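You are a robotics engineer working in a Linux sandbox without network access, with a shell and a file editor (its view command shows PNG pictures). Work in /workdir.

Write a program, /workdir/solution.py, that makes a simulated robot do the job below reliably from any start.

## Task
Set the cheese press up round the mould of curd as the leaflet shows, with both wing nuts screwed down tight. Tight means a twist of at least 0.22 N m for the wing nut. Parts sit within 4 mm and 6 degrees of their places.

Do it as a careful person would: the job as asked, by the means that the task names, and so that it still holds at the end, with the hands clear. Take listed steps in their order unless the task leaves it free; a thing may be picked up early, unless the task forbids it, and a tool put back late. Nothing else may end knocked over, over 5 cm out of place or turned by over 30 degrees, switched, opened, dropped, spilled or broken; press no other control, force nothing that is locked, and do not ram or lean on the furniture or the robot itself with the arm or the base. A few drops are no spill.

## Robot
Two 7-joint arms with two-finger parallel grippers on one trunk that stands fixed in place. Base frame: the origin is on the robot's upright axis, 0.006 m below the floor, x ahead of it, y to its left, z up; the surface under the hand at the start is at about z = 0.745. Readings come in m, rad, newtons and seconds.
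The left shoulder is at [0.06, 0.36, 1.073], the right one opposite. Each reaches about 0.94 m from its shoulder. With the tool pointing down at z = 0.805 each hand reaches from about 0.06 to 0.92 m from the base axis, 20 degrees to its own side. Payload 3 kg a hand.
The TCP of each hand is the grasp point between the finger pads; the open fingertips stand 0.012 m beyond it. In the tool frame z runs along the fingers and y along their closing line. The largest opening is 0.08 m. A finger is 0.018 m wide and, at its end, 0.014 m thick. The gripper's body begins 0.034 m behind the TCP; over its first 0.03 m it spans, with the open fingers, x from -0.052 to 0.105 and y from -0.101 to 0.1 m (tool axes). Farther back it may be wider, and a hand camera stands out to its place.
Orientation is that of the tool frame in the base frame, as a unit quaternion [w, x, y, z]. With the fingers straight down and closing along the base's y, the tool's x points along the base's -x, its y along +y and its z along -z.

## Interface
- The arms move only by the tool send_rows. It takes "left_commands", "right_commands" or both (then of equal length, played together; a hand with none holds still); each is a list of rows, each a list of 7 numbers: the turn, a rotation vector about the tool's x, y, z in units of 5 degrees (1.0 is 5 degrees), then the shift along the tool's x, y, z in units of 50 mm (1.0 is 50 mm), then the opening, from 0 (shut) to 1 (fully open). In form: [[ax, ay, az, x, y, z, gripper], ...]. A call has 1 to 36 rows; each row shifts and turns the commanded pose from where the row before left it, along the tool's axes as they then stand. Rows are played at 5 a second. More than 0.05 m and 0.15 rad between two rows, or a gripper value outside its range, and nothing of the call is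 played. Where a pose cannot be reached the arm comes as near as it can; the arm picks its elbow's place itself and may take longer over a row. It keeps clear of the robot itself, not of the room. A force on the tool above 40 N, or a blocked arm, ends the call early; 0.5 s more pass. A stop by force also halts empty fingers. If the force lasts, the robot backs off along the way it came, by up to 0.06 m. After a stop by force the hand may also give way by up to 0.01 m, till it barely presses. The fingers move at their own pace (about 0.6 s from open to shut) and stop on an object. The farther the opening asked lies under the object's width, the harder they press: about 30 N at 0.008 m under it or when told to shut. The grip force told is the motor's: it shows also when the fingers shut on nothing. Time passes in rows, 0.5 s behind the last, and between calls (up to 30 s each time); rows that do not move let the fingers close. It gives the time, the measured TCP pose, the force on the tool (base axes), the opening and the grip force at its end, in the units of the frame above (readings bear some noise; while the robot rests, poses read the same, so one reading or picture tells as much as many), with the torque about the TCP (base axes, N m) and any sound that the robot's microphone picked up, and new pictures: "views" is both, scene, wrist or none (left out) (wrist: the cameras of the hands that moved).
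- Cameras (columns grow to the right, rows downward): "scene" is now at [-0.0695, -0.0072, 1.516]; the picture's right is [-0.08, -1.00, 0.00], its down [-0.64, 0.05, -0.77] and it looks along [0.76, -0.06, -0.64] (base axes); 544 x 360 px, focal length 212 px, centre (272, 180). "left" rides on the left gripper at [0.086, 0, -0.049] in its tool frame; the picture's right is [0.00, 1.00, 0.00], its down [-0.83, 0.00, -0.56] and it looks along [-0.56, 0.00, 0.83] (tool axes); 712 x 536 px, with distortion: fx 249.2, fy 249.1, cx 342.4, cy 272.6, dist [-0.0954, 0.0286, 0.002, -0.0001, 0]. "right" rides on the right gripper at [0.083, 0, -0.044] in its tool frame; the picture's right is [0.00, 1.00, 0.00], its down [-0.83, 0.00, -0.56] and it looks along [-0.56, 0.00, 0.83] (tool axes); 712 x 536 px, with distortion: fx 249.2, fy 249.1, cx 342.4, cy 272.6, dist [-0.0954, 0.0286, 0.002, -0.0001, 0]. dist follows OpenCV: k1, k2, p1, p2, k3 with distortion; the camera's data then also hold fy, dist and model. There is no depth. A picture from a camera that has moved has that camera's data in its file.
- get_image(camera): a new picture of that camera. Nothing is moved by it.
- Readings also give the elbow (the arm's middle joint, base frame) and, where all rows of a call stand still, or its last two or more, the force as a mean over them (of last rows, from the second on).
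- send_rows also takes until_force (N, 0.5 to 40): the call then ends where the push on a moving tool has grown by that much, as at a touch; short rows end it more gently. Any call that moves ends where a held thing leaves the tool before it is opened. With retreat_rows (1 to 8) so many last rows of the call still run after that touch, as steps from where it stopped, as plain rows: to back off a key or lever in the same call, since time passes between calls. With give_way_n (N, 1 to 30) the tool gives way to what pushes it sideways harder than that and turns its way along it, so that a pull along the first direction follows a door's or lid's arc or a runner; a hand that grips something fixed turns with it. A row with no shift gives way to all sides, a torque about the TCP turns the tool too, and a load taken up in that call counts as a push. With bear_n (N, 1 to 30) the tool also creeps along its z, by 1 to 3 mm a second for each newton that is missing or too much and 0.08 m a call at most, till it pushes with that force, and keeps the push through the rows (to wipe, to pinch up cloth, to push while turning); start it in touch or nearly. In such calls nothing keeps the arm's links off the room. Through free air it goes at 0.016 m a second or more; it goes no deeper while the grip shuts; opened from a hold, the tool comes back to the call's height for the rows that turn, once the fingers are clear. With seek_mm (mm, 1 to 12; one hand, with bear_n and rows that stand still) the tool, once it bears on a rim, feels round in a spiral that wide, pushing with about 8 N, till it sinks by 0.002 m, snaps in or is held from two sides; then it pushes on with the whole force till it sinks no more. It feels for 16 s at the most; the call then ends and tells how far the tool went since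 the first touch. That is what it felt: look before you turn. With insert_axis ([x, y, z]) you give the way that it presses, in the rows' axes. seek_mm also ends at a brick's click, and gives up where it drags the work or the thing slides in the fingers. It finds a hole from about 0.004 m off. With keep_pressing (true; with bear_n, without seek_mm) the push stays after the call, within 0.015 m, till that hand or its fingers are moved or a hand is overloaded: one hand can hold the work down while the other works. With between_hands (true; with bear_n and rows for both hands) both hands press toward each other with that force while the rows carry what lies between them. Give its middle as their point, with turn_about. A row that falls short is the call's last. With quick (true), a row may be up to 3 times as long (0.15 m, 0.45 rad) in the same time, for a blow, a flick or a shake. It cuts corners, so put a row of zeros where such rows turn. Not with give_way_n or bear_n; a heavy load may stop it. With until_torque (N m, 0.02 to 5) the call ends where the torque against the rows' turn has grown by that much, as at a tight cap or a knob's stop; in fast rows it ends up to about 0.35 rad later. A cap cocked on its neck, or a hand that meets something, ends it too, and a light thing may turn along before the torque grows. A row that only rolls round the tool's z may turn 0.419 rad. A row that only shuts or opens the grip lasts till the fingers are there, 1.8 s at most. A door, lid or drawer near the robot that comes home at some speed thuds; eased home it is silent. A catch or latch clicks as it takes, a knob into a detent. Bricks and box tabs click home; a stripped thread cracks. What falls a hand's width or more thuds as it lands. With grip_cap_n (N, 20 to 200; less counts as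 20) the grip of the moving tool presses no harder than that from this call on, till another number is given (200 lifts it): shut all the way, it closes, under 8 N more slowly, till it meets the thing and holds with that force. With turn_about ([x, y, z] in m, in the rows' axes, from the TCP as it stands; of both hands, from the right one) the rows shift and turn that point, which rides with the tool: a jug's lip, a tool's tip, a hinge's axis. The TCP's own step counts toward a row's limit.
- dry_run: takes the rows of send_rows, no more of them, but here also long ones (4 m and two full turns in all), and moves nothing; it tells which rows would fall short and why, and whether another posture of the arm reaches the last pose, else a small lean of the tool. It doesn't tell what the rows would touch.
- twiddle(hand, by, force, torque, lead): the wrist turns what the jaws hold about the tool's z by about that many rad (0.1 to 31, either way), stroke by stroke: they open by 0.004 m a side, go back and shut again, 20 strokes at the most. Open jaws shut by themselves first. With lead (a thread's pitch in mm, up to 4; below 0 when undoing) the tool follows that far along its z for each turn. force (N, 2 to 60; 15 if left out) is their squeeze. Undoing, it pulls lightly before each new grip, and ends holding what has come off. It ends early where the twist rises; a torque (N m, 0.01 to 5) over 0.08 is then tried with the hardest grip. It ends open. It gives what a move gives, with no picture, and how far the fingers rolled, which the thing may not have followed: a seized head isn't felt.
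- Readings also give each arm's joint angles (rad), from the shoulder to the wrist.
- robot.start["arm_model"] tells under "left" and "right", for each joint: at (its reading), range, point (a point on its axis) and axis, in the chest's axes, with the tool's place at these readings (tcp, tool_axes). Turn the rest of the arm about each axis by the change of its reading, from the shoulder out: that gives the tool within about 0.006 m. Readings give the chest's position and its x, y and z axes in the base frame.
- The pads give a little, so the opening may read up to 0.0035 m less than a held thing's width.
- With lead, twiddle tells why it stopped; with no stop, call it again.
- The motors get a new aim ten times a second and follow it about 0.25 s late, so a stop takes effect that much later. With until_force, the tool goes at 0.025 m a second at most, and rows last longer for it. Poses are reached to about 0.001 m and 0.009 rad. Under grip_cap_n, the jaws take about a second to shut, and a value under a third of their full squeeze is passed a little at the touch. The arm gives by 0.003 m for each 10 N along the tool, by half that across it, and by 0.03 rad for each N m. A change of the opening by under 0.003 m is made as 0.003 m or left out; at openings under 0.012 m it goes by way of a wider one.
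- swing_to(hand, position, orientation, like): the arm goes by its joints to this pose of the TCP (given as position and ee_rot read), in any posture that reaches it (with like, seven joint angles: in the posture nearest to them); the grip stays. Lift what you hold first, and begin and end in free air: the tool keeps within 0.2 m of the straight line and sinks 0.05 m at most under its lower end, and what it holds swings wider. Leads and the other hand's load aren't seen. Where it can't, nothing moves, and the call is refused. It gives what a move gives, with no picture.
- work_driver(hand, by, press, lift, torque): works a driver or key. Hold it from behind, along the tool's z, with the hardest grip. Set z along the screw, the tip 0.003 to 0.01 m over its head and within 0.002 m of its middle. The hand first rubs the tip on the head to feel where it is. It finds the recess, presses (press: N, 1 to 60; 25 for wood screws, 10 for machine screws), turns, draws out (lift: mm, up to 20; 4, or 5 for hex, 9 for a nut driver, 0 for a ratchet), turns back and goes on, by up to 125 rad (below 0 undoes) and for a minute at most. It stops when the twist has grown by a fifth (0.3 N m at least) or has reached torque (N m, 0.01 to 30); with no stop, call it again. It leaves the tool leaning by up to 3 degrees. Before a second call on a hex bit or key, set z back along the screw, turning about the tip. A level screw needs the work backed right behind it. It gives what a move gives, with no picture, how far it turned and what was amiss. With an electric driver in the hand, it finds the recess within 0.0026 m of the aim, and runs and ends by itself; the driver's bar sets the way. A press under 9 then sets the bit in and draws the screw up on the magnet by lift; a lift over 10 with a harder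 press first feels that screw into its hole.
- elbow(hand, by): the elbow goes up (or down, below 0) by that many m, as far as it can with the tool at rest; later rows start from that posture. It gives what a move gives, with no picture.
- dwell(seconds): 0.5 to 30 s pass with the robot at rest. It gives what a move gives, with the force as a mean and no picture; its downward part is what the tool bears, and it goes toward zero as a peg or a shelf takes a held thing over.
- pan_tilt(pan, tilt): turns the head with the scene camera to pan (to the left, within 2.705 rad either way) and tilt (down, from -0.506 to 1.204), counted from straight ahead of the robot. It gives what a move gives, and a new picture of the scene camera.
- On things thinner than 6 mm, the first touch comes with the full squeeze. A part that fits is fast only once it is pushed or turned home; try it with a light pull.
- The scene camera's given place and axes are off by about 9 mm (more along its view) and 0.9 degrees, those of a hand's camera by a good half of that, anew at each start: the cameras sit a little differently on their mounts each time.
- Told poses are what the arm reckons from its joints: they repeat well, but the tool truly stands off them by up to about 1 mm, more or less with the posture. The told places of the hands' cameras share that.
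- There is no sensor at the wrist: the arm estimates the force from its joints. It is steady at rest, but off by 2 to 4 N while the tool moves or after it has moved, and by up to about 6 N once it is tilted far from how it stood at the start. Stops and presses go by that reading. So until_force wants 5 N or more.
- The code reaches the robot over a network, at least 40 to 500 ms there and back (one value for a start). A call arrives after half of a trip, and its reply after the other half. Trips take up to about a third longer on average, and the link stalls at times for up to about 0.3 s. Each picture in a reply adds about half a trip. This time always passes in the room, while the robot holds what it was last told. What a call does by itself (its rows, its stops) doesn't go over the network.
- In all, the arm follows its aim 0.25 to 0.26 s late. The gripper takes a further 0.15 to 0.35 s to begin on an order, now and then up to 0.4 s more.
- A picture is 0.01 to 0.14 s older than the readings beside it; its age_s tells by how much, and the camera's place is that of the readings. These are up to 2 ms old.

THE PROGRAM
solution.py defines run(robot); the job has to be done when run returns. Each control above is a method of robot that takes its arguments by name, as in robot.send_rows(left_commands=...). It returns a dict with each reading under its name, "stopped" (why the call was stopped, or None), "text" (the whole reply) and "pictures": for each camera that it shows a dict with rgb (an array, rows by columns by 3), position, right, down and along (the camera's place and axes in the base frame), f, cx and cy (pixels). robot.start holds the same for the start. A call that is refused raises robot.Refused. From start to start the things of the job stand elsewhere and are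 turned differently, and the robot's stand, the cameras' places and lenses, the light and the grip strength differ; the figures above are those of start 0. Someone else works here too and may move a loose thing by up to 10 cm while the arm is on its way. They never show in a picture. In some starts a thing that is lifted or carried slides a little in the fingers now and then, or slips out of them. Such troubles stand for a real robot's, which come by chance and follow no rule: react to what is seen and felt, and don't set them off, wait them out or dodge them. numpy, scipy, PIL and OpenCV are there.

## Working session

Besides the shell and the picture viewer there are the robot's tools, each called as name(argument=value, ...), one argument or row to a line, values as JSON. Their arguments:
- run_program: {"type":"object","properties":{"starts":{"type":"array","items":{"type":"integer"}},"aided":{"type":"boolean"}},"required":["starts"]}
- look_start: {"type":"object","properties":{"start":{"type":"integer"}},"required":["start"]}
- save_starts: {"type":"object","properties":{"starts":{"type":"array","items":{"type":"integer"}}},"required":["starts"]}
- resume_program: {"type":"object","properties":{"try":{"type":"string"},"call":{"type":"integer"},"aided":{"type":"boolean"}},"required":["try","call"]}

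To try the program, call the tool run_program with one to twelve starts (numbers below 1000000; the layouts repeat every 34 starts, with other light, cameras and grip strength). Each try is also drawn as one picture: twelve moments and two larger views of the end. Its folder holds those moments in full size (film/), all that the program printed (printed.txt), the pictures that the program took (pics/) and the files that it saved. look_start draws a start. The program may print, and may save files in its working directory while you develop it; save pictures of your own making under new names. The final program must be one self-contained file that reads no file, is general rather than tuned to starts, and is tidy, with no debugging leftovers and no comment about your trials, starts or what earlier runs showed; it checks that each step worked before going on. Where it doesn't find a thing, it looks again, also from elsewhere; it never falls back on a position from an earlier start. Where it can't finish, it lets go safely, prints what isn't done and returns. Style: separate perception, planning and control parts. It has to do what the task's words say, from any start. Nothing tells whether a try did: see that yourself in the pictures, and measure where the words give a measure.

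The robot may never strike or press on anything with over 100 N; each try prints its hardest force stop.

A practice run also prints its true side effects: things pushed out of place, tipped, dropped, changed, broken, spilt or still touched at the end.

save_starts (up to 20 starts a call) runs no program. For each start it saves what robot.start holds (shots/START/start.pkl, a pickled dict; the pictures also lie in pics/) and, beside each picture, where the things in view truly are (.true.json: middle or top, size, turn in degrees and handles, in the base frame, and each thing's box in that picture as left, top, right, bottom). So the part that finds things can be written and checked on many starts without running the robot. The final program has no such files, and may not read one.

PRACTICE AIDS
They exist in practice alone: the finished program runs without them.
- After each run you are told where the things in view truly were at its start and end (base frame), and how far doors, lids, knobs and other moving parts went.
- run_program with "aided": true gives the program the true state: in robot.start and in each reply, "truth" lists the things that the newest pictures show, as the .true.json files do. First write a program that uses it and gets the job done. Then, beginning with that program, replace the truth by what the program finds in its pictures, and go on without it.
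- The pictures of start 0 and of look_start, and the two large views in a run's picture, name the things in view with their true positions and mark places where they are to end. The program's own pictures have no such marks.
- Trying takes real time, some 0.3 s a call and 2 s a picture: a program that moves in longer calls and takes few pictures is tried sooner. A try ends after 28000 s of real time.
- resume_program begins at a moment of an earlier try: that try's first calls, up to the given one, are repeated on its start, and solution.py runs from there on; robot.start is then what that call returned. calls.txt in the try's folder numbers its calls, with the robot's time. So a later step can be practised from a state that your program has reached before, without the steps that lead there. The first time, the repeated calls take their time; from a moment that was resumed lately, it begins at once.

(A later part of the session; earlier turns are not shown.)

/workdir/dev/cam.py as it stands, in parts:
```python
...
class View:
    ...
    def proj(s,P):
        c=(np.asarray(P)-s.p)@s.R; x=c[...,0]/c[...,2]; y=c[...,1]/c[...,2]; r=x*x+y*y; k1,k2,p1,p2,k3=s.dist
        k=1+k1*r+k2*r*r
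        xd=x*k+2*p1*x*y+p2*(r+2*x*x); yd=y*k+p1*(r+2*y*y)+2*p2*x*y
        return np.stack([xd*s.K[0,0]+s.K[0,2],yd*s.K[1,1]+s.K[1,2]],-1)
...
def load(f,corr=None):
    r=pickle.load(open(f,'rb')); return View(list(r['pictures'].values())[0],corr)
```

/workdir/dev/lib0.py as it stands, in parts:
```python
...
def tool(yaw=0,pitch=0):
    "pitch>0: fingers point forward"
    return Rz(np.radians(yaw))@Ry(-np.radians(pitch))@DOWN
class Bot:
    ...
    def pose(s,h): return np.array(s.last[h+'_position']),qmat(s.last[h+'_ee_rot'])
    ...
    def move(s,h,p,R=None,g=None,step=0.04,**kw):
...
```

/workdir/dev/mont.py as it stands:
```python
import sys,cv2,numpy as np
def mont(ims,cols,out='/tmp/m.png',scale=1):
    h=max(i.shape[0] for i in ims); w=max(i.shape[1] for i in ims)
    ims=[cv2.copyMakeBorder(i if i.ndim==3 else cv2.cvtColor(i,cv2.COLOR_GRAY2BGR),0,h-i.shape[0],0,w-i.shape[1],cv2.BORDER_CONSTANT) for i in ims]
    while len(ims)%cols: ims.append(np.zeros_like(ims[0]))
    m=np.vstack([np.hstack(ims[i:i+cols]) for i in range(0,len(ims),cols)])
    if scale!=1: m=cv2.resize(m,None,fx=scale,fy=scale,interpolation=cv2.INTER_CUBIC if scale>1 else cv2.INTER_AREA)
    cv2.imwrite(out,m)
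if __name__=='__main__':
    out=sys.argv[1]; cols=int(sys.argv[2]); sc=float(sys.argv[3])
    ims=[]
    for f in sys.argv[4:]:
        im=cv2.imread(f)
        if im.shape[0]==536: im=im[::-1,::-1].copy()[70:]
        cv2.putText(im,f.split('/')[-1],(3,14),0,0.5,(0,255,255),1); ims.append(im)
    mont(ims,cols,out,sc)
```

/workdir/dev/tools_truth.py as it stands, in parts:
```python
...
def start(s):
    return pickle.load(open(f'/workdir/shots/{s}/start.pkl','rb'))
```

```bash
cd /workdir; d=$(ls -d runs/* | tail -1); cd $d; grep -v '^$' printed.txt | grep -B1 TRUE | grep -v '^--' | cut -c1-170; python3 ../../dev/mont.py /tmp/m.png 4 0.55 {whey,chee,foll,push}{1,2,3}.png d{0,1,2,4}.png
```

```text
left to [0.5728 0.2325 1.1   ] err mm [-0.6  0.6 -0.4] deg [ 0.23  0.11 -0.13] F [-0.1, 1.4, -1.7] w 0.0043 t 9.3
   TRUE [('whey tray', [0.63, 0.247, 1.089], -103.0, 0, [1.077, 1.101])]
left to [0.6108 0.0085 0.818 ] err mm [ 0.3 -0.5 -0.1] deg [-0.22  0.46 -0.13] F [-1.2, 1.3, -2.6] w 0.0043 t 14.3
   TRUE [('whey tray', [0.669, 0.022, 0.808], -103.0, 0, [0.796, 0.82])]
left to [0.6108 0.0085 0.778 ] err mm [ 0.3 -0.4 22.9] deg [ 0.02 -0.16 -0.13] F [-0.8, 0.4, -1.6] w 0.0043 t 16.7
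   TRUE [('whey tray', [0.668, 0.022, 0.791], -103.0, 0, [0.779, 0.803])]
left to [0.6108 0.0085 1.04  ] err mm [ 1.3 -0.5  0.6] deg [0.28 0.36 0.  ] F [-1.1, 0.1, -1.3] w 0.0143 t 19.8
   TRUE [('cheese press base', [0.669, 0.023, 0.871], -76.0, 0, [0.748, 0.994]), ('whey tray', [0.668, 0.022, 0.791], -103.0, 0, [0.779, 0.803])]
left to [0.7658 0.2595 1.1   ] err mm [ 0.   0.1 -1.2] deg [0.23 0.11 0.03] F [-0.7, -0.4, -4.9] w 0.0037 t 29.7
   TRUE [('cheese mould', [0.807, 0.27, 1.062], -91.0, 0, [1.022, 1.103])]
left to [0.6268 0.0125 0.878 ] err mm [-0.3 -0.3  0.1] deg [-0.09  0.07  0.03] F [-0.6, 1.3, -4.3] w 0.0037 t 34.7
   TRUE [('cheese mould', [0.668, 0.022, 0.842], -91.0, 0, [0.802, 0.882])]
left to [0.6268 0.0125 0.828 ] err mm [-0.1 -0.4 31.1] deg [-0.18  0.14  0.03] F [-1.3, 0.1, -2.1] w 0.0037 t 37.2
   TRUE [('cheese mould', [0.668, 0.022, 0.823], -91.0, 0, [0.783, 0.863])]
left to [0.6268 0.0125 1.04  ] err mm [1.  0.3 0. ] deg [-0.02  0.16  0.  ] F [-0.9, -0.1, -0.9] w 0.0138 t 40.2
   TRUE [('cheese press base', [0.669, 0.023, 0.871], -76.0, 0, [0.748, 0.994]), ('cheese mould', [0.668, 0.022, 0.823], -91.0, 0, [0.783, 0.863])]
left to [0.683 0.437 1.1  ] err mm [-0.9  0.2  0. ] deg [ 0.08 -0.14 -0.04] F [-0.2, 1.1, -2.0] w 0.0211 t 50.0
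   TRUE [('follower disc', [0.682, 0.436, 1.088], -89.0, 0, [1.071, 1.104])]
left to [0.669 0.023 0.898] err mm [-0.2  0.2  0.1] deg [-0.03 -0.11 -0.04] F [-2.0, 1.3, -1.2] w 0.0211 t 55.5
   TRUE [('follower disc', [0.668, 0.022, 0.886], -89.0, 0, [0.87, 0.902])]
left to [0.669 0.023 0.828] err mm [ 0.5 -0.1 33.1] deg [-0.03 -0.11 -0.04] F [-0.7, 0.8, -0.6] w 0.0211 t 59.4
   TRUE [('follower disc', [0.669, 0.022, 0.849], -89.0, 0, [0.833, 0.865])]
left to [0.669 0.023 1.04 ] err mm [ 0.9 -0.3 -0.4] deg [0. 0. 0.] F [-1.0, -0.4, -1.6] w 0.0309 t 62.3
   TRUE [('cheese press base', [0.669, 0.023, 0.871], -76.0, 0, [0.748, 0.994]), ('follower disc', [0.669, 0.022, 0.849], -89.0, 0, [0.833, 0.865])]
left to [0.577 0.417 1.1  ] err mm [ 0.3 -1.2 -0.7] deg [-0.03 -0.11 -0.04] F [-1.3, 1.5, -0.2] w 0.0396 t 72.8
   TRUE [('pusher block', [0.577, 0.415, 1.08], -91.0, 0, [1.05, 1.11])]
left to [0.669 0.023 0.928] err mm [-0.1  0.2 -0.1] deg [-0.08  0.14  0.1 ] F [-1.0, -0.5, -1.7] w 0.0396 t 78.8
   TRUE [('pusher block', [0.668, 0.023, 0.909], -91.0, 0, [0.879, 0.939])]
left to [0.669 0.023 0.848] err mm [ 0.1  0.  44.2] deg [ 0.3 -0.2  0.1] F [-0.6, 0.2, 1.1] w 0.0396 t 82.3
   TRUE [('pusher block', [0.668, 0.022, 0.873], -91.0, 0, [0.843, 0.903])]
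left to [0.669 0.023 1.04 ] err mm [ 0.  -0.1 -0.1] deg [0.14 0.08 0.  ] F [0.3, 0.3, -0.3] w 0.0496 t 86.0
   TRUE [('cheese press base', [0.669, 0.023, 0.871], -76.0, 0, [0.748, 0.994]), ('pusher block', [0.668, 0.023, 0.873], -91.0, 0, [0.843, 0.903])]
  t 98.5 [0.8005, 0.1365, 0.7808] F [-2.0, 0.6, 0.2] T [-0.15, -0.07, 0.05] w 0.0 28.7 ['the left wrist leant on something, up to 11 N', "stopped in row 13 (left hand): t
   TRUE [('pressure bar', [0.828, 0.056, 0.757], -71.0, 0, [0.748, 0.766])]
left to [0.7705 0.1965 0.7798] err mm [-1.5 -3.2  0.6] deg [-0.25  0.    0.05] F [-1.4, 0.4, 5.1] w 0.0 t 102.3
   TRUE [('pressure bar', [0.797, 0.113, 0.757], -71.0, 0, [0.748, 0.766])]
left to [0.7205 0.2165 0.7798] err mm [ 1.3 -0.4  0.9] deg [-0.11  0.22 -0.03] F [1.2, -0.9, 7.4] w 0.0 t 104.8
   TRUE [('pressure bar', [0.75, 0.136, 0.757], -70.0, 0, [0.748, 0.766])]
left to [0.7205 0.2165 0.8808] err mm [-0.2  2.2 -3.9] deg [ 0.47 -0.36  0.01] F [-0.8, 1.0, -1.5] w 0.0 t 106.1
   TRUE [('pressure bar', [0.749, 0.137, 0.757], -70.0, 0, [0.748, 0.766])]
```

View /tmp/m.png

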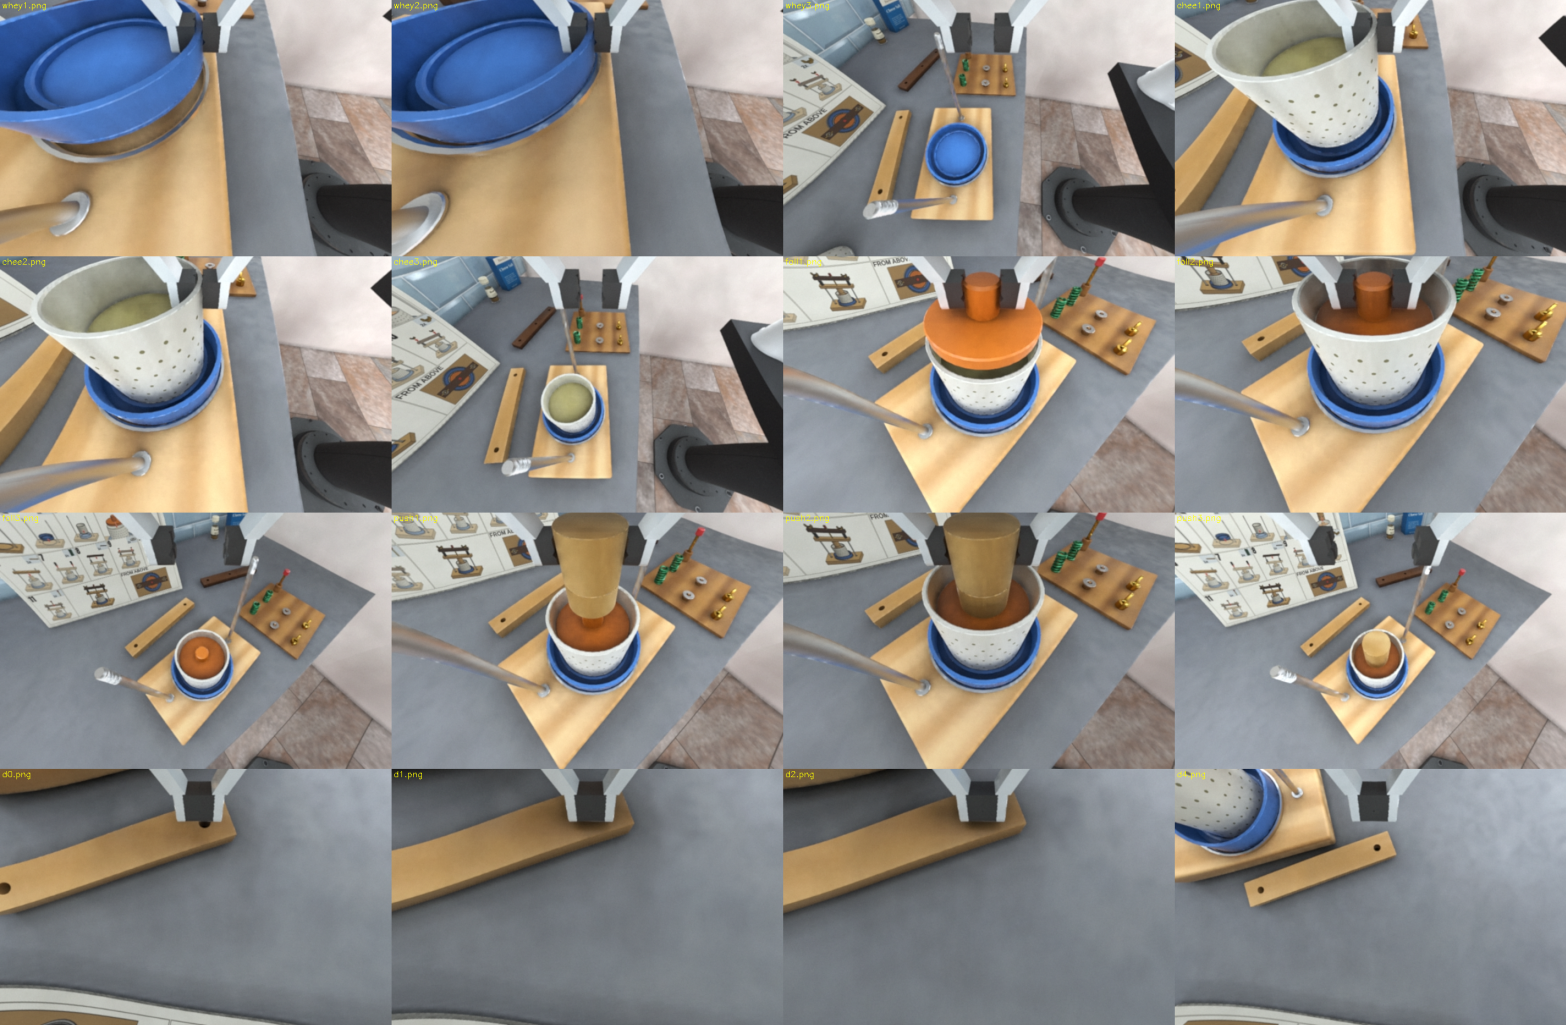

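```bash
cd /workdir; df -h . | tail -1; cat dev/lib0.py > solution.py; cat >> solution.py <<'E'
import io,contextlib
def run(robot):
    with contextlib.redirect_stdout(open('log.txt','w')): collect(robot)
def collect(robot):
    b=Bot(robot); out=[]; T={}
    def snap(h,tag):
        r=robot.get_image(camera=h); p=dict(r['pictures'][h]); p['png']=cv2.imencode('.png',p.pop('rgb'))[1]
        for t in r['truth']: T[(t['name'],tuple(np.round(t['centre'],2)))]=t
        out.append(dict(tag=tag,cam=h,pic=p,state={k:v for k,v in b.last.items() if k not in('pictures','truth')}))
    for t in robot.start['truth']: T[(t['name'],tuple(np.round(t['centre'],2)))]=t
    def go(h,p,yaw,tag=None):
        S=np.array([.06,.36 if h=='left' else -.36]); p=np.array(p,float); d=p[:2]-S
        m=np.sqrt(.712**2-(p[2]+.207-1.073)**2)+.088
        if np.linalg.norm(d)>m: p[:2]=S+d/np.linalg.norm(d)*m
        b.move(h,p,tool(yaw))
        if tag: b.last=robot.dwell(seconds=.5); snap(h,tag)
    for h in ('left','right'):
        p=b.pose(h)[0]; go(h,[p[0],p[1],1.1],0)
    for h,s in (('left',1),('right',-1)): go(h,[.5,.42*s,1.1],0)
    snap('scene','scene')
    get=lambda n:[t for t in T.values() if t['name']==n]
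    for h,s in (('left',1),('right',-1)):
        for p,yaw in (((.62,.34,1.08),0),((.76,.30,1.06),15),((.72,.12,1.06),-25),((.64,.03,1.08),-70)):
            go(h,[p[0],p[1]*s,p[2]],yaw*s,'survey')
        t=get('cheese press base')[0]; a=np.radians(t['yaw']); z=t['foot_top_z'][0]
        for k in (1,-1):
            if h=='left' and k==1: continue
            rod=np.array(t['centre'][:2])+k*.088*np.array([np.cos(a),np.sin(a)])
            yaw=-s*100; f=np.array([np.cos(np.radians(yaw)),np.sin(np.radians(yaw))])
            go(h,[*rod,z+.30],yaw); go(h,[*(rod+.086*f),z+.275],yaw,f'rodtop{k}'); go(h,[*rod,z+.275],yaw,f'rodhov{k}')
        go(h,[*b.pose(h)[0][:2],1.1],-s*100)
        if h=='right':
            c=get('fittings board')[0]['centre']
            go(h,[c[0],c[1]-.03,1.1],0); go(h,[c[0]+.07,c[1]-.03,z+.13],0,'board'); go(h,[c[0]-.01,c[1]-.01,z+.11],0,'board')
        else:
            for n in ('whey tray','cheese mould','follower disc','pusher block'):
                c=get(n)[0]['centre']
                go(h,[c[0],c[1]+.03,z+.3],0); go(h,[c[0],c[1]+.03,z+.12],0,n); go(h,[c[0],c[1]+.03,z+.3],0)
        go(h,[*b.pose(h)[0][:2],1.1],0); go(h,[.5,.42*s,1.1],0)
    pickle.dump(dict(views=out,truth=list(T.values())),open('data.pkl','wb'))
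E
```

```text
/dev/vda        252G  1.7G   80G   3% /
```

run_program(
  starts=[0,1,2,3,4,5,6,7,8,9,10,11],
  aided=true,
)

```text
start 0: the program ran to its end; ended at 113 s after 83 calls; force stops 0; side effects: none; picture: runs/009_start0/film.png
truly, at the start (base frame, m): cheese press base middle [0.721, -0.097, 0.868], turned -105.0 degrees; whey tray middle [0.658, 0.146, 0.758], turned -108.0 degrees; cheese mould middle [0.833, 0.143, 0.786], turned -64.0 degrees; follower disc middle [0.778, 0.309, 0.761], turned -109.0 degrees; pusher block middle [0.666, 0.287, 0.775], turned -117.0 degrees; pressure bar middle [0.851, -0.09, 0.754], turned -95.0 degrees; gauge pin middle [0.745, -0.446, 0.794], turned -95.0 degrees; press spring middle [0.756, -0.306, 0.773], turned -95.0 degrees; press spring middle [0.751, -0.376, 0.773], turned -95.0 degrees; top bar middle [0.848, -0.396, 0.753], turned -95.0 degrees; steel washer middle [0.687, -0.3, 0.765], turned -95.0 degrees; steel washer middle [0.681, -0.37, 0.765], turned -95.0 degrees; wing nut middle [0.622, -0.295, 0.764], turned -95.0 degrees; wing nut middle [0.616, -0.365, 0.764], turned -95.0 degrees; fittings board middle [0.686, -0.366, 0.762], turned -95.0 degrees
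truly, at the end (base frame, m): cheese press base middle [0.721, -0.097, 0.868], turned -105.0 degrees; whey tray middle [0.658, 0.146, 0.758], turned -108.0 degrees; cheese mould middle [0.833, 0.143, 0.786], turned -64.0 degrees; follower disc middle [0.778, 0.309, 0.761], turned -109.0 degrees; pusher block middle [0.666, 0.287, 0.775], turned -117.0 degrees; pressure bar middle [0.851, -0.09, 0.754], turned -95.0 degrees; gauge pin middle [0.745, -0.446, 0.794], turned -95.0 degrees; press spring middle [0.756, -0.306, 0.773], turned -95.0 degrees; press spring middle [0.751, -0.376, 0.773], turned -95.0 degrees; top bar middle [0.848, -0.396, 0.753], turned -95.0 degrees; steel washer middle [0.687, -0.3, 0.765], turned -95.0 degrees; steel washer middle [0.681, -0.37, 0.765], turned -95.0 degrees; wing nut middle [0.622, -0.295, 0.764], turned -95.0 degrees; wing nut middle [0.616, -0.365, 0.764], turned -95.0 degrees; fittings board middle [0.686, -0.366, 0.762], turned -95.0 degrees

start 1: the program ran to its end; ended at 94 s after 83 calls; force stops 0; side effects: none; picture: runs/009_start1/film.png
truly, at the start (base frame, m): cheese press base middle [0.669, 0.023, 0.871], turned -76.0 degrees; whey tray middle [0.631, 0.247, 0.76], turned -102.0 degrees; cheese mould middle [0.808, 0.27, 0.788], turned -90.0 degrees; follower disc middle [0.683, 0.437, 0.764], turned -89.0 degrees; pusher block middle [0.577, 0.417, 0.778], turned -91.0 degrees; pressure bar middle [0.828, 0.055, 0.757], turned -71.0 degrees; gauge pin middle [0.763, -0.327, 0.797], turned -78.0 degrees; press spring middle [0.734, -0.191, 0.776], turned -78.0 degrees; press spring middle [0.749, -0.259, 0.776], turned -78.0 degrees; top bar middle [0.907, -0.233,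 0.756], turned -97.0 degrees; steel washer middle [0.666, -0.205, 0.768], turned -78.0 degrees; steel washer middle [0.68, -0.274, 0.768], turned -78.0 degrees; wing nut middle [0.602, -0.219, 0.767], turned -78.0 degrees; wing nut middle [0.617, -0.287, 0.767], turned -78.0 degrees; fittings board middle [0.684, -0.268, 0.765], turned -78.0 degrees
truly, at the end (base frame, m): cheese press base middle [0.669, 0.023, 0.871], turned -76.0 degrees; whey tray middle [0.631, 0.247, 0.76], turned -102.0 degrees; cheese mould middle [0.808, 0.27, 0.788], turned -90.0 degrees; follower disc middle [0.683, 0.437, 0.764], turned -89.0 degrees; pusher block middle [0.577, 0.417, 0.778], turned -91.0 degrees; pressure bar middle [0.828, 0.055, 0.757], turned -71.0 degrees; gauge pin middle [0.763, -0.327, 0.797], turned -78.0 degrees; press spring middle [0.734, -0.191, 0.776], turned -78.0 degrees; press spring middle [0.749, -0.259, 0.776], turned -78.0 degrees; top bar middle [0.907, -0.233, 0.756], turned -97.0 degrees; steel washer middle [0.666, -0.205, 0.768], turned -78.0 degrees; steel washer middle [0.68, -0.274, 0.768], turned -78.0 degrees; wing nut middle [0.602, -0.219, 0.767], turned -78.0 degrees; wing nut middle [0.617, -0.287, 0.767], turned -78.0 degrees; fittings board middle [0.684, -0.268, 0.765], turned -78.0 degrees

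start 2: the program ran to its end; ended at 96 s after 83 calls; force stops 0; side effects: none; picture: runs/009_start2/film.png
truly, at the start (base frame, m): cheese press base middle [0.673, -0.006, 0.864], turned -88.0 degrees; whey tray middle [0.701, 0.244, 0.753], turned -75.0 degrees; cheese mould middle [0.863, 0.201, 0.781], turned -77.0 degrees; follower disc middle [0.786, 0.396, 0.757], turned -117.0 degrees; pusher block middle [0.565, 0.34, 0.771], turned -55.0 degrees; pressure bar middle [0.829, -0.02, 0.75], turned -88.0 degrees; gauge pin middle [0.779, -0.337, 0.79], turned -85.0 degrees; press spring middle [0.766, -0.198, 0.769], turned -85.0 degrees; press spring middle [0.773, -0.268, 0.769], turned -85.0 degrees; top bar middle [0.878, -0.269, 0.749], turned -79.0 degrees; steel washer middle [0.697, -0.204, 0.76], turned -85.0 degrees; steel washer middle [0.703, -0.274, 0.76], turned -85.0 degrees; wing nut middle [0.632, -0.21, 0.76], turned -85.0 degrees; wing nut middle [0.638, -0.28, 0.76], turned -85.0 degrees; fittings board middle [0.708, -0.268, 0.758], turned -85.0 degrees
truly, at the end (base frame, m): cheese press base middle [0.673, -0.006, 0.864], turned -88.0 degrees; whey tray middle [0.701, 0.244, 0.753], turned -75.0 degrees; cheese mould middle [0.863, 0.201, 0.781], turned -77.0 degrees; follower disc middle [0.786, 0.396, 0.757], turned -117.0 degrees; pusher block middle [0.565, 0.34, 0.771], turned -55.0 degrees; pressure bar middle [0.829, -0.02, 0.75], turned -88.0 degrees; gauge pin middle [0.779, -0.337, 0.79], turned -85.0 degrees; press spring middle [0.766, -0.198, 0.769], turned -85.0 degrees; press spring middle [0.773, -0.268, 0.769], turned -85.0 degrees; top bar middle [0.878, -0.269, 0.749], turned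 -79.0 degrees; steel washer middle [0.697, -0.204, 0.76], turned -85.0 degrees; steel washer middle [0.703, -0.274, 0.76], turned -85.0 degrees; wing nut middle [0.632, -0.21, 0.76], turned -85.0 degrees; wing nut middle [0.638, -0.28, 0.76], turned -85.0 degrees; fittings board middle [0.708, -0.268, 0.758], turned -85.0 degrees

start 3: the program ran to its end; ended at 100 s after 83 calls; force stops 0; side effects: none; picture: runs/009_start3/film.png
truly, at the start (base frame, m): cheese press base middle [0.713, -0.025, 0.864], turned -94.0 degrees; whey tray middle [0.621, 0.195, 0.753], turned -91.0 degrees; cheese mould middle [0.795, 0.181, 0.781], turned -91.0 degrees; follower disc middle [0.821, 0.3, 0.757], turned -94.0 degrees; pusher block middle [0.645, 0.303, 0.771], turned -55.0 degrees; pressure bar middle [0.84, -0.059, 0.75], turned -100.0 degrees; gauge pin middle [0.68, -0.372, 0.79], turned -103.0 degrees; press spring middle [0.712, -0.236, 0.769], turned -103.0 degrees; press spring middle [0.696, -0.304, 0.769], turned -103.0 degrees; top bar middle [0.851, -0.341, 0.749], turned -100.0 degrees; steel washer middle [0.644, -0.22, 0.76], turned -103.0 degrees; steel washer middle [0.628, -0.288, 0.76], turned -103.0 degrees; wing nut middle [0.58, -0.205, 0.76], turned -103.0 degrees; wing nut middle [0.565, -0.273, 0.76], turned -103.0 degrees; fittings board middle [0.634, -0.284, 0.758], turned -103.0 degrees
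truly, at the end (base frame, m): cheese press base middle [0.713, -0.025, 0.864], turned -94.0 degrees; whey tray middle [0.621, 0.195, 0.753], turned -91.0 degrees; cheese mould middle [0.795, 0.181, 0.781], turned -91.0 degrees; follower disc middle [0.821, 0.3, 0.757], turned -94.0 degrees; pusher block middle [0.645, 0.303, 0.771], turned -55.0 degrees; pressure bar middle [0.84, -0.059, 0.75], turned -100.0 degrees; gauge pin middle [0.68, -0.372, 0.79], turned -103.0 degrees; press spring middle [0.712, -0.236, 0.769], turned -103.0 degrees; press spring middle [0.696, -0.304, 0.769], turned -103.0 degrees; top bar middle [0.851, -0.341, 0.749], turned -100.0 degrees; steel washer middle [0.644, -0.22, 0.76], turned -103.0 degrees; steel washer middle [0.628, -0.288, 0.76], turned -103.0 degrees; wing nut middle [0.58, -0.205, 0.76], turned -103.0 degrees; wing nut middle [0.565, -0.273, 0.76], turned -103.0 degrees; fittings board middle [0.634, -0.284, 0.758], turned -103.0 degrees

start 4: the program ran to its end; ended at 118 s after 83 calls; force stops 0; side effects: none; picture: runs/009_start4/film.png
truly, at the start (base frame, m): cheese press base middle [0.672, 0.032, 0.866], turned -87.0 degrees; whey tray middle [0.645, 0.25, 0.756], turned -85.0 degrees; cheese mould middle [0.798, 0.256, 0.784], turned -108.0 degrees; follower disc middle [0.827, 0.38, 0.759], turned -86.0 degrees; pusher block middle [0.713, 0.387, 0.773], turned -86.0 degrees; pressure bar middle [0.833, 0.072, 0.752], turned -97.0 degrees; gauge pin middle [0.743, -0.359, 0.792], turned -97.0 degrees; press spring middle [0.759, -0.22, 0.771], turned -97.0 degrees; press spring middle [0.751, -0.29, 0.771], turned -97.0 degrees; top bar middle [0.861, -0.189, 0.751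], turned -72.0 degrees; steel washer middle [0.69, -0.212, 0.763], turned -97.0 degrees; steel washer middle [0.682, -0.282, 0.763], turned -97.0 degrees; wing nut middle [0.625, -0.204, 0.762], turned -97.0 degrees; wing nut middle [0.617, -0.274, 0.762], turned -97.0 degrees; fittings board middle [0.687, -0.277, 0.76], turned -97.0 degrees
truly, at the end (base frame, m): cheese press base middle [0.672, 0.032, 0.866], turned -87.0 degrees; whey tray middle [0.645, 0.25, 0.756], turned -85.0 degrees; cheese mould middle [0.798, 0.256, 0.784], turned -108.0 degrees; follower disc middle [0.827, 0.38, 0.759], turned -86.0 degrees; pusher block middle [0.713, 0.387, 0.773], turned -86.0 degrees; pressure bar middle [0.833, 0.072, 0.752], turned -97.0 degrees; gauge pin middle [0.743, -0.359, 0.792], turned -97.0 degrees; press spring middle [0.759, -0.22, 0.771], turned -97.0 degrees; press spring middle [0.751, -0.29, 0.771], turned -97.0 degrees; top bar middle [0.861, -0.189, 0.751], turned -72.0 degrees; steel washer middle [0.69, -0.212, 0.763], turned -97.0 degrees; steel washer middle [0.682, -0.282, 0.763], turned -97.0 degrees; wing nut middle [0.625, -0.204, 0.762], turned -97.0 degrees; wing nut middle [0.617, -0.274, 0.762], turned -97.0 degrees; fittings board middle [0.687, -0.277, 0.76], turned -97.0 degrees

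start 5: the program ran to its end; ended at 107 s after 83 calls; force stops 0; side effects: none; picture: runs/009_start5/film.png
truly, at the start (base frame, m): cheese press base middle [0.688, -0.016, 0.857], turned -85.0 degrees; whey tray middle [0.665, 0.208, 0.746], turned -100.0 degrees; cheese mould middle [0.878, 0.162, 0.774], turned -76.0 degrees; follower disc middle [0.713, 0.382, 0.75], turned -89.0 degrees; pusher block middle [0.623, 0.377, 0.764], turned -67.0 degrees; pressure bar middle [0.857, -0.056, 0.743], turned -87.0 degrees; gauge pin middle [0.743, -0.383, 0.783], turned -98.0 degrees; press spring middle [0.762, -0.244, 0.762], turned -98.0 degrees; press spring middle [0.753, -0.313, 0.762], turned -98.0 degrees; top bar middle [0.857, -0.317, 0.742], turned -94.0 degrees; steel washer middle [0.693, -0.235, 0.753], turned -98.0 degrees; steel washer middle [0.683, -0.304, 0.753], turned -98.0 degrees; wing nut middle [0.628, -0.226, 0.753], turned -98.0 degrees; wing nut middle [0.619, -0.295, 0.753], turned -98.0 degrees; fittings board middle [0.689, -0.3, 0.751], turned -98.0 degrees
truly, at the end (base frame, m): cheese press base middle [0.688, -0.016, 0.857], turned -85.0 degrees; whey tray middle [0.665, 0.208, 0.746], turned -100.0 degrees; cheese mould middle [0.878, 0.162, 0.774], turned -76.0 degrees; follower disc middle [0.713, 0.382, 0.75], turned -89.0 degrees; pusher block middle [0.623, 0.377, 0.764], turned -67.0 degrees; pressure bar middle [0.857, -0.056, 0.743], turned -87.0 degrees; gauge pin middle [0.743, -0.383, 0.783], turned -98.0 degrees; press spring middle [0.762, -0.244, 0.762], turned -98.0 degrees; press spring middle [0.753, -0.313, 0.762], turned -98.0 degrees; top bar middle [0.857, -0.317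, 0.742], turned -94.0 degrees; steel washer middle [0.693, -0.235, 0.753], turned -98.0 degrees; steel washer middle [0.683, -0.304, 0.753], turned -98.0 degrees; wing nut middle [0.628, -0.226, 0.753], turned -98.0 degrees; wing nut middle [0.619, -0.295, 0.753], turned -98.0 degrees; fittings board middle [0.689, -0.3, 0.751], turned -98.0 degrees

start 6: the program ran to its end; ended at 110 s after 83 calls; force stops 0; side effects: none; picture: runs/009_start6/film.png
truly, at the start (base frame, m): cheese press base middle [0.648, 0.007, 0.867], turned -106.0 degrees; whey tray middle [0.647, 0.24, 0.756], turned -107.0 degrees; cheese mould middle [0.859, 0.201, 0.784], turned -80.0 degrees; follower disc middle [0.833, 0.324, 0.76], turned -112.0 degrees; pusher block middle [0.713, 0.367, 0.774], turned -92.0 degrees; pressure bar middle [0.796, 0.006, 0.753], turned -91.0 degrees; gauge pin middle [0.755, -0.324, 0.793], turned -81.0 degrees; press spring middle [0.733, -0.185, 0.772], turned -81.0 degrees; press spring middle [0.744, -0.254, 0.772], turned -81.0 degrees; top bar middle [0.836, -0.266, 0.752], turned -90.0 degrees; steel washer middle [0.664, -0.196, 0.764], turned -81.0 degrees; steel washer middle [0.675, -0.265, 0.764], turned -81.0 degrees; wing nut middle [0.6, -0.206, 0.763], turned -81.0 degrees; wing nut middle [0.611, -0.275, 0.763], turned -81.0 degrees; fittings board middle [0.679, -0.259, 0.761], turned -81.0 degrees
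truly, at the end (base frame, m): cheese press base middle [0.648, 0.007, 0.867], turned -106.0 degrees; whey tray middle [0.647, 0.24, 0.756], turned -107.0 degrees; cheese mould middle [0.859, 0.201, 0.784], turned -80.0 degrees; follower disc middle [0.833, 0.324, 0.76], turned -112.0 degrees; pusher block middle [0.713, 0.367, 0.774], turned -92.0 degrees; pressure bar middle [0.796, 0.006, 0.753], turned -91.0 degrees; gauge pin middle [0.755, -0.324, 0.793], turned -81.0 degrees; press spring middle [0.733, -0.185, 0.772], turned -81.0 degrees; press spring middle [0.744, -0.254, 0.772], turned -81.0 degrees; top bar middle [0.836, -0.266, 0.752], turned -90.0 degrees; steel washer middle [0.664, -0.196, 0.764], turned -81.0 degrees; steel washer middle [0.675, -0.265, 0.764], turned -81.0 degrees; wing nut middle [0.6, -0.206, 0.763], turned -81.0 degrees; wing nut middle [0.611, -0.275, 0.763], turned -81.0 degrees; fittings board middle [0.679, -0.259, 0.761], turned -81.0 degrees

start 7: the program ran to its end; ended at 105 s after 83 calls; force stops 0; side effects: none; picture: runs/009_start7/film.png
truly, at the start (base frame, m): cheese press base middle [0.672, -0.058, 0.862], turned -107.0 degrees; whey tray middle [0.682, 0.167, 0.752], turned -94.0 degrees; cheese mould middle [0.857, 0.128, 0.78], turned -101.0 degrees; follower disc middle [0.747, 0.326, 0.755], turned -118.0 degrees; pusher block middle [0.613, 0.315, 0.769], turned -108.0 degrees; pressure bar middle [0.877, -0.092, 0.748], turned -91.0 degrees; gauge pin middle [0.665, -0.486, 0.788], turned -115.0 degrees; press spring middle [0.725, -0.36, 0.767], turned -115.0 degrees; press spring middle [0.695, -0.423, 0.767], turned -115.0 degrees; top bar middle [0.858, -0.343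, 0.747], turned -112.0 degrees; steel washer middle [0.662, -0.33, 0.759], turned -115.0 degrees; steel washer middle [0.632, -0.393, 0.759], turned -115.0 degrees; wing nut middle [0.603, -0.302, 0.758], turned -115.0 degrees; wing nut middle [0.573, -0.365, 0.758], turned -115.0 degrees; fittings board middle [0.638, -0.391, 0.756], turned -115.0 degrees
truly, at the end (base frame, m): cheese press base middle [0.672, -0.058, 0.862], turned -107.0 degrees; whey tray middle [0.682, 0.167, 0.752], turned -94.0 degrees; cheese mould middle [0.857, 0.128, 0.78], turned -101.0 degrees; follower disc middle [0.747, 0.326, 0.755], turned -118.0 degrees; pusher block middle [0.613, 0.315, 0.769], turned -108.0 degrees; pressure bar middle [0.877, -0.092, 0.748], turned -91.0 degrees; gauge pin middle [0.665, -0.486, 0.788], turned -115.0 degrees; press spring middle [0.725, -0.36, 0.767], turned -115.0 degrees; press spring middle [0.695, -0.423, 0.767], turned -115.0 degrees; top bar middle [0.858, -0.343, 0.747], turned -112.0 degrees; steel washer middle [0.662, -0.33, 0.759], turned -115.0 degrees; steel washer middle [0.632, -0.393, 0.759], turned -115.0 degrees; wing nut middle [0.603, -0.302, 0.758], turned -115.0 degrees; wing nut middle [0.573, -0.365, 0.758], turned -115.0 degrees; fittings board middle [0.638, -0.391, 0.756], turned -115.0 degrees

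start 8: the program ran to its end; ended at 98 s after 83 calls; force stops 0; side effects: none; picture: runs/009_start8/film.png
truly, at the start (base frame, m): cheese press base middle [0.7, -0.066, 0.856], turned -102.0 degrees; whey tray middle [0.68, 0.176, 0.745], turned -97.0 degrees; cheese mould middle [0.824, 0.149, 0.773], turned -88.0 degrees; follower disc middle [0.824, 0.358, 0.749], turned -129.0 degrees; pusher block middle [0.62, 0.297, 0.763], turned -98.0 degrees; pressure bar middle [0.84, -0.044, 0.742], turned -92.0 degrees; gauge pin middle [0.733, -0.415, 0.782], turned -97.0 degrees; press spring middle [0.749, -0.276, 0.761], turned -97.0 degrees; press spring middle [0.741, -0.345, 0.761], turned -97.0 degrees; top bar middle [0.914, -0.329, 0.741], turned -83.0 degrees; steel washer middle [0.68, -0.268, 0.752], turned -97.0 degrees; steel washer middle [0.672, -0.337, 0.752], turned -97.0 degrees; wing nut middle [0.615, -0.26, 0.752], turned -97.0 degrees; wing nut middle [0.607, -0.33, 0.752], turned -97.0 degrees; fittings board middle [0.677, -0.333, 0.75], turned -97.0 degrees
truly, at the end (base frame, m): cheese press base middle [0.7, -0.066, 0.856], turned -102.0 degrees; whey tray middle [0.68, 0.176, 0.745], turned -97.0 degrees; cheese mould middle [0.824, 0.149, 0.773], turned -88.0 degrees; follower disc middle [0.824, 0.358, 0.749], turned -129.0 degrees; pusher block middle [0.62, 0.297, 0.763], turned -98.0 degrees; pressure bar middle [0.84, -0.044, 0.742], turned -92.0 degrees; gauge pin middle [0.733, -0.415, 0.782], turned -97.0 degrees; press spring middle [0.749, -0.276, 0.761], turned -97.0 degrees; press spring middle [0.741, -0.345, 0.761], turned -97.0 degrees; top bar middle [0.914, -0.329, 0.741],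 turned -83.0 degrees; steel washer middle [0.68, -0.268, 0.752], turned -97.0 degrees; steel washer middle [0.672, -0.337, 0.752], turned -97.0 degrees; wing nut middle [0.615, -0.26, 0.752], turned -97.0 degrees; wing nut middle [0.607, -0.33, 0.752], turned -97.0 degrees; fittings board middle [0.677, -0.333, 0.75], turned -97.0 degrees

start 9: the program ran to its end; ended at 96 s after 83 calls; force stops 0; side effects: none; picture: runs/009_start9/film.png
truly, at the start (base frame, m): cheese press base middle [0.693, 0.01, 0.853], turned -82.0 degrees; whey tray middle [0.577, 0.273, 0.742], turned -90.0 degrees; cheese mould middle [0.746, 0.264, 0.77], turned -70.0 degrees; follower disc middle [0.762, 0.441, 0.746], turned -72.0 degrees; pusher block middle [0.598, 0.423, 0.76], turned -74.0 degrees; pressure bar middle [0.83, 0.04, 0.739], turned -84.0 degrees; gauge pin middle [0.764, -0.317, 0.779], turned -75.0 degrees; press spring middle [0.728, -0.182, 0.758], turned -75.0 degrees; press spring middle [0.746, -0.25, 0.758], turned -75.0 degrees; top bar middle [0.865, -0.23, 0.738], turned -80.0 degrees; steel washer middle [0.66, -0.2, 0.75], turned -75.0 degrees; steel washer middle [0.679, -0.268, 0.75], turned -75.0 degrees; wing nut middle [0.598, -0.217, 0.749], turned -75.0 degrees; wing nut middle [0.616, -0.285, 0.749], turned -75.0 degrees; fittings board middle [0.682, -0.262, 0.747], turned -75.0 degrees
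truly, at the end (base frame, m): cheese press base middle [0.693, 0.01, 0.853], turned -82.0 degrees; whey tray middle [0.577, 0.273, 0.742], turned -90.0 degrees; cheese mould middle [0.746, 0.264, 0.77], turned -70.0 degrees; follower disc middle [0.762, 0.441, 0.746], turned -72.0 degrees; pusher block middle [0.598, 0.423, 0.76], turned -74.0 degrees; pressure bar middle [0.83, 0.04, 0.739], turned -84.0 degrees; gauge pin middle [0.764, -0.317, 0.779], turned -75.0 degrees; press spring middle [0.728, -0.182, 0.758], turned -75.0 degrees; press spring middle [0.746, -0.25, 0.758], turned -75.0 degrees; top bar middle [0.865, -0.23, 0.738], turned -80.0 degrees; steel washer middle [0.66, -0.2, 0.75], turned -75.0 degrees; steel washer middle [0.679, -0.268, 0.75], turned -75.0 degrees; wing nut middle [0.598, -0.217, 0.749], turned -75.0 degrees; wing nut middle [0.616, -0.285, 0.749], turned -75.0 degrees; fittings board middle [0.682, -0.262, 0.747], turned -75.0 degrees

start 10: the program ran to its end; ended at 93 s after 83 calls; force stops 0; side effects: none; picture: runs/009_start10/film.png
truly, at the start (base frame, m): cheese press base middle [0.713, 0.066, 0.872], turned -79.0 degrees; whey tray middle [0.597, 0.29, 0.761], turned -96.0 degrees; cheese mould middle [0.753, 0.287, 0.789], turned -81.0 degrees; follower disc middle [0.773, 0.421, 0.765], turned -64.0 degrees; pusher block middle [0.673, 0.473, 0.779], turned -51.0 degrees; pressure bar middle [0.876, 0.051, 0.758], turned -85.0 degrees; gauge pin middle [0.797, -0.291, 0.798], turned -84.0 degrees; press spring middle [0.782, -0.152, 0.777], turned -84.0 degrees; press spring middle [0.79, -0.222, 0.777], turned -84.0 degrees; top bar middle [0.892, -0.232, 0.757], turned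 -92.0 degrees; steel washer middle [0.713, -0.16, 0.768], turned -84.0 degrees; steel washer middle [0.72, -0.229, 0.768], turned -84.0 degrees; wing nut middle [0.648, -0.167, 0.768], turned -84.0 degrees; wing nut middle [0.655, -0.236, 0.768], turned -84.0 degrees; fittings board middle [0.724, -0.224, 0.766], turned -84.0 degrees
truly, at the end (base frame, m): cheese press base middle [0.713, 0.066, 0.872], turned -79.0 degrees; whey tray middle [0.597, 0.29, 0.761], turned -96.0 degrees; cheese mould middle [0.753, 0.287, 0.789], turned -81.0 degrees; follower disc middle [0.773, 0.421, 0.765], turned -64.0 degrees; pusher block middle [0.673, 0.473, 0.779], turned -51.0 degrees; pressure bar middle [0.876, 0.051, 0.758], turned -85.0 degrees; gauge pin middle [0.797, -0.291, 0.798], turned -84.0 degrees; press spring middle [0.782, -0.152, 0.777], turned -84.0 degrees; press spring middle [0.79, -0.222, 0.777], turned -84.0 degrees; top bar middle [0.892, -0.232, 0.757], turned -92.0 degrees; steel washer middle [0.713, -0.16, 0.768], turned -84.0 degrees; steel washer middle [0.72, -0.229, 0.768], turned -84.0 degrees; wing nut middle [0.648, -0.167, 0.768], turned -84.0 degrees; wing nut middle [0.655, -0.236, 0.768], turned -84.0 degrees

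start 11: the program ran to its end; ended at 100 s after 83 calls; force stops 0; side effects: none; picture: runs/009_start11/film.png
truly, at the start (base frame, m): cheese press base middle [0.673, -0.038, 0.868], turned -73.0 degrees; whey tray middle [0.671, 0.216, 0.757], turned -94.0 degrees; cheese mould middle [0.861, 0.223, 0.785], turned -111.0 degrees; follower disc middle [0.772, 0.375, 0.761], turned -86.0 degrees; pusher block middle [0.593, 0.363, 0.775], turned -68.0 degrees; pressure bar middle [0.86, 0.012, 0.754], turned -98.0 degrees; gauge pin middle [0.717, -0.4, 0.794], turned -99.0 degrees; press spring middle [0.739, -0.262, 0.773], turned -99.0 degrees; press spring middle [0.728, -0.331, 0.773], turned -99.0 degrees; top bar middle [0.908, -0.245, 0.753], turned -95.0 degrees; steel washer middle [0.67, -0.251, 0.765], turned -99.0 degrees; steel washer middle [0.659, -0.32, 0.765], turned -99.0 degrees; wing nut middle [0.605, -0.241, 0.764], turned -99.0 degrees; wing nut middle [0.594, -0.31, 0.764], turned -99.0 degrees; fittings board middle [0.664, -0.316, 0.762], turned -99.0 degrees
truly, at the end (base frame, m): cheese press base middle [0.673, -0.038, 0.868], turned -73.0 degrees; whey tray middle [0.671, 0.216, 0.757], turned -94.0 degrees; cheese mould middle [0.861, 0.223, 0.785], turned -111.0 degrees; follower disc middle [0.772, 0.375, 0.761], turned -86.0 degrees; pusher block middle [0.664, 0.312, 0.775], turned -66.0 degrees; pressure bar middle [0.86, 0.012, 0.754], turned -98.0 degrees; gauge pin middle [0.717, -0.4, 0.794], turned -99.0 degrees; press spring middle [0.739, -0.262, 0.773], turned -99.0 degrees; press spring middle [0.728, -0.331, 0.773], turned -99.0 degrees; top bar middle [0.908, -0.245, 0.753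], turned -95.0 degrees; steel washer middle [0.67, -0.251, 0.765], turned -99.0 degrees; steel washer middle [0.659, -0.32, 0.765], turned -99.0 degrees; wing nut middle [0.605, -0.241, 0.764], turned -99.0 degrees; wing nut middle [0.594, -0.31, 0.764], turned -99.0 degrees; fittings board middle [0.664, -0.316, 0.762], turned -99.0 degrees
```

```bash
cd /workdir; mkdir -p data; for s in $(seq 0 11); do cp runs/009_start$s/data.pkl data/a$s.pkl; done; cd dev; cat > ds.py <<'E'
import pickle,cv2,numpy as np
def dataset(name):
    d=pickle.load(open(name if '/' in name else f'/workdir/data/{name}.pkl','rb'))
    for v in d['views']:
        v['pic']['rgb']=cv2.imdecode(v['pic'].pop('png'),1)
    return d
E
python3 -c "
from ds import *; from cam import *; from mont import mont
ims=[];sv=[]
for s in range(12):
    d=dataset(f'a{s}'); T={t['name']:t for t in d['truth']}
    print(s,T['leaflet']['centre'],T['leaflet']['yaw'],[(n,t['centre']) for n,t in T.items() if n not in 'cheese press base,whey tray,cheese mould,follower disc,pusher block,pressure bar,top bar,fittings board,gauge pin,leaflet,press spring,steel washer,wing nut'])
    t=T['cheese press base'];a=np.radians(t['yaw'])
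    for v in d['views']:
        if v['tag'].startswith('rod'):
            k=int(v['tag'][6:]); P=np.array(t['centre'])+[k*.088*np.cos(a),k*.088*np.sin(a),.123]
            V=View(v['pic']);u=V.proj(P)
            ims.append(cv2.resize(cv2.getRectSubPix(V.rgb[:,:,::-1].copy(),(80,80),tuple(u)),None,fx=1.6,fy=1.6,interpolation=cv2.INTER_CUBIC))
    if s==5: sv=[v['pic']['rgb'][::-1,::-1,::-1][70:] for v in d['views'] if v['tag']=='survey']+[cv2.resize(d['views'][0]['pic']['rgb'][:,:,::-1],None,fx=1.29,fy=1.29)]
mont(ims,12); mont(sv,3,'/tmp/m2.png',.7)
"
```

```text
0 [1.009, -0.212, 0.878] -99.0 []
1 [1.061, 0.139, 0.881] -98.0 []
2 [1.039, -0.085, 0.873] -84.0 []
3 [1.057, -0.099, 0.873] -83.0 []
4 [1.056, -0.059, 0.876] -94.0 []
5 [1.051, -0.139, 0.867] -75.0 []
6 [1.031, -0.098, 0.877] -106.0 []
7 [1.08, 0.009, 0.872] -91.0 [('rennet bottle', [1.123, -0.533, 0.789])]
8 [1.115, -0.066, 0.865] -86.0 [('rennet bottle', [1.167, -0.496, 0.783])]
9 [1.013, 0.014, 0.863] -82.0 [('rennet bottle', [1.193, -0.33, 0.78])]
10 [1.071, 0.209, 0.881] -92.0 [('rennet bottle', [1.207, -0.319, 0.799])]
11 [1.084, 0.075, 0.878] -82.0 []
```

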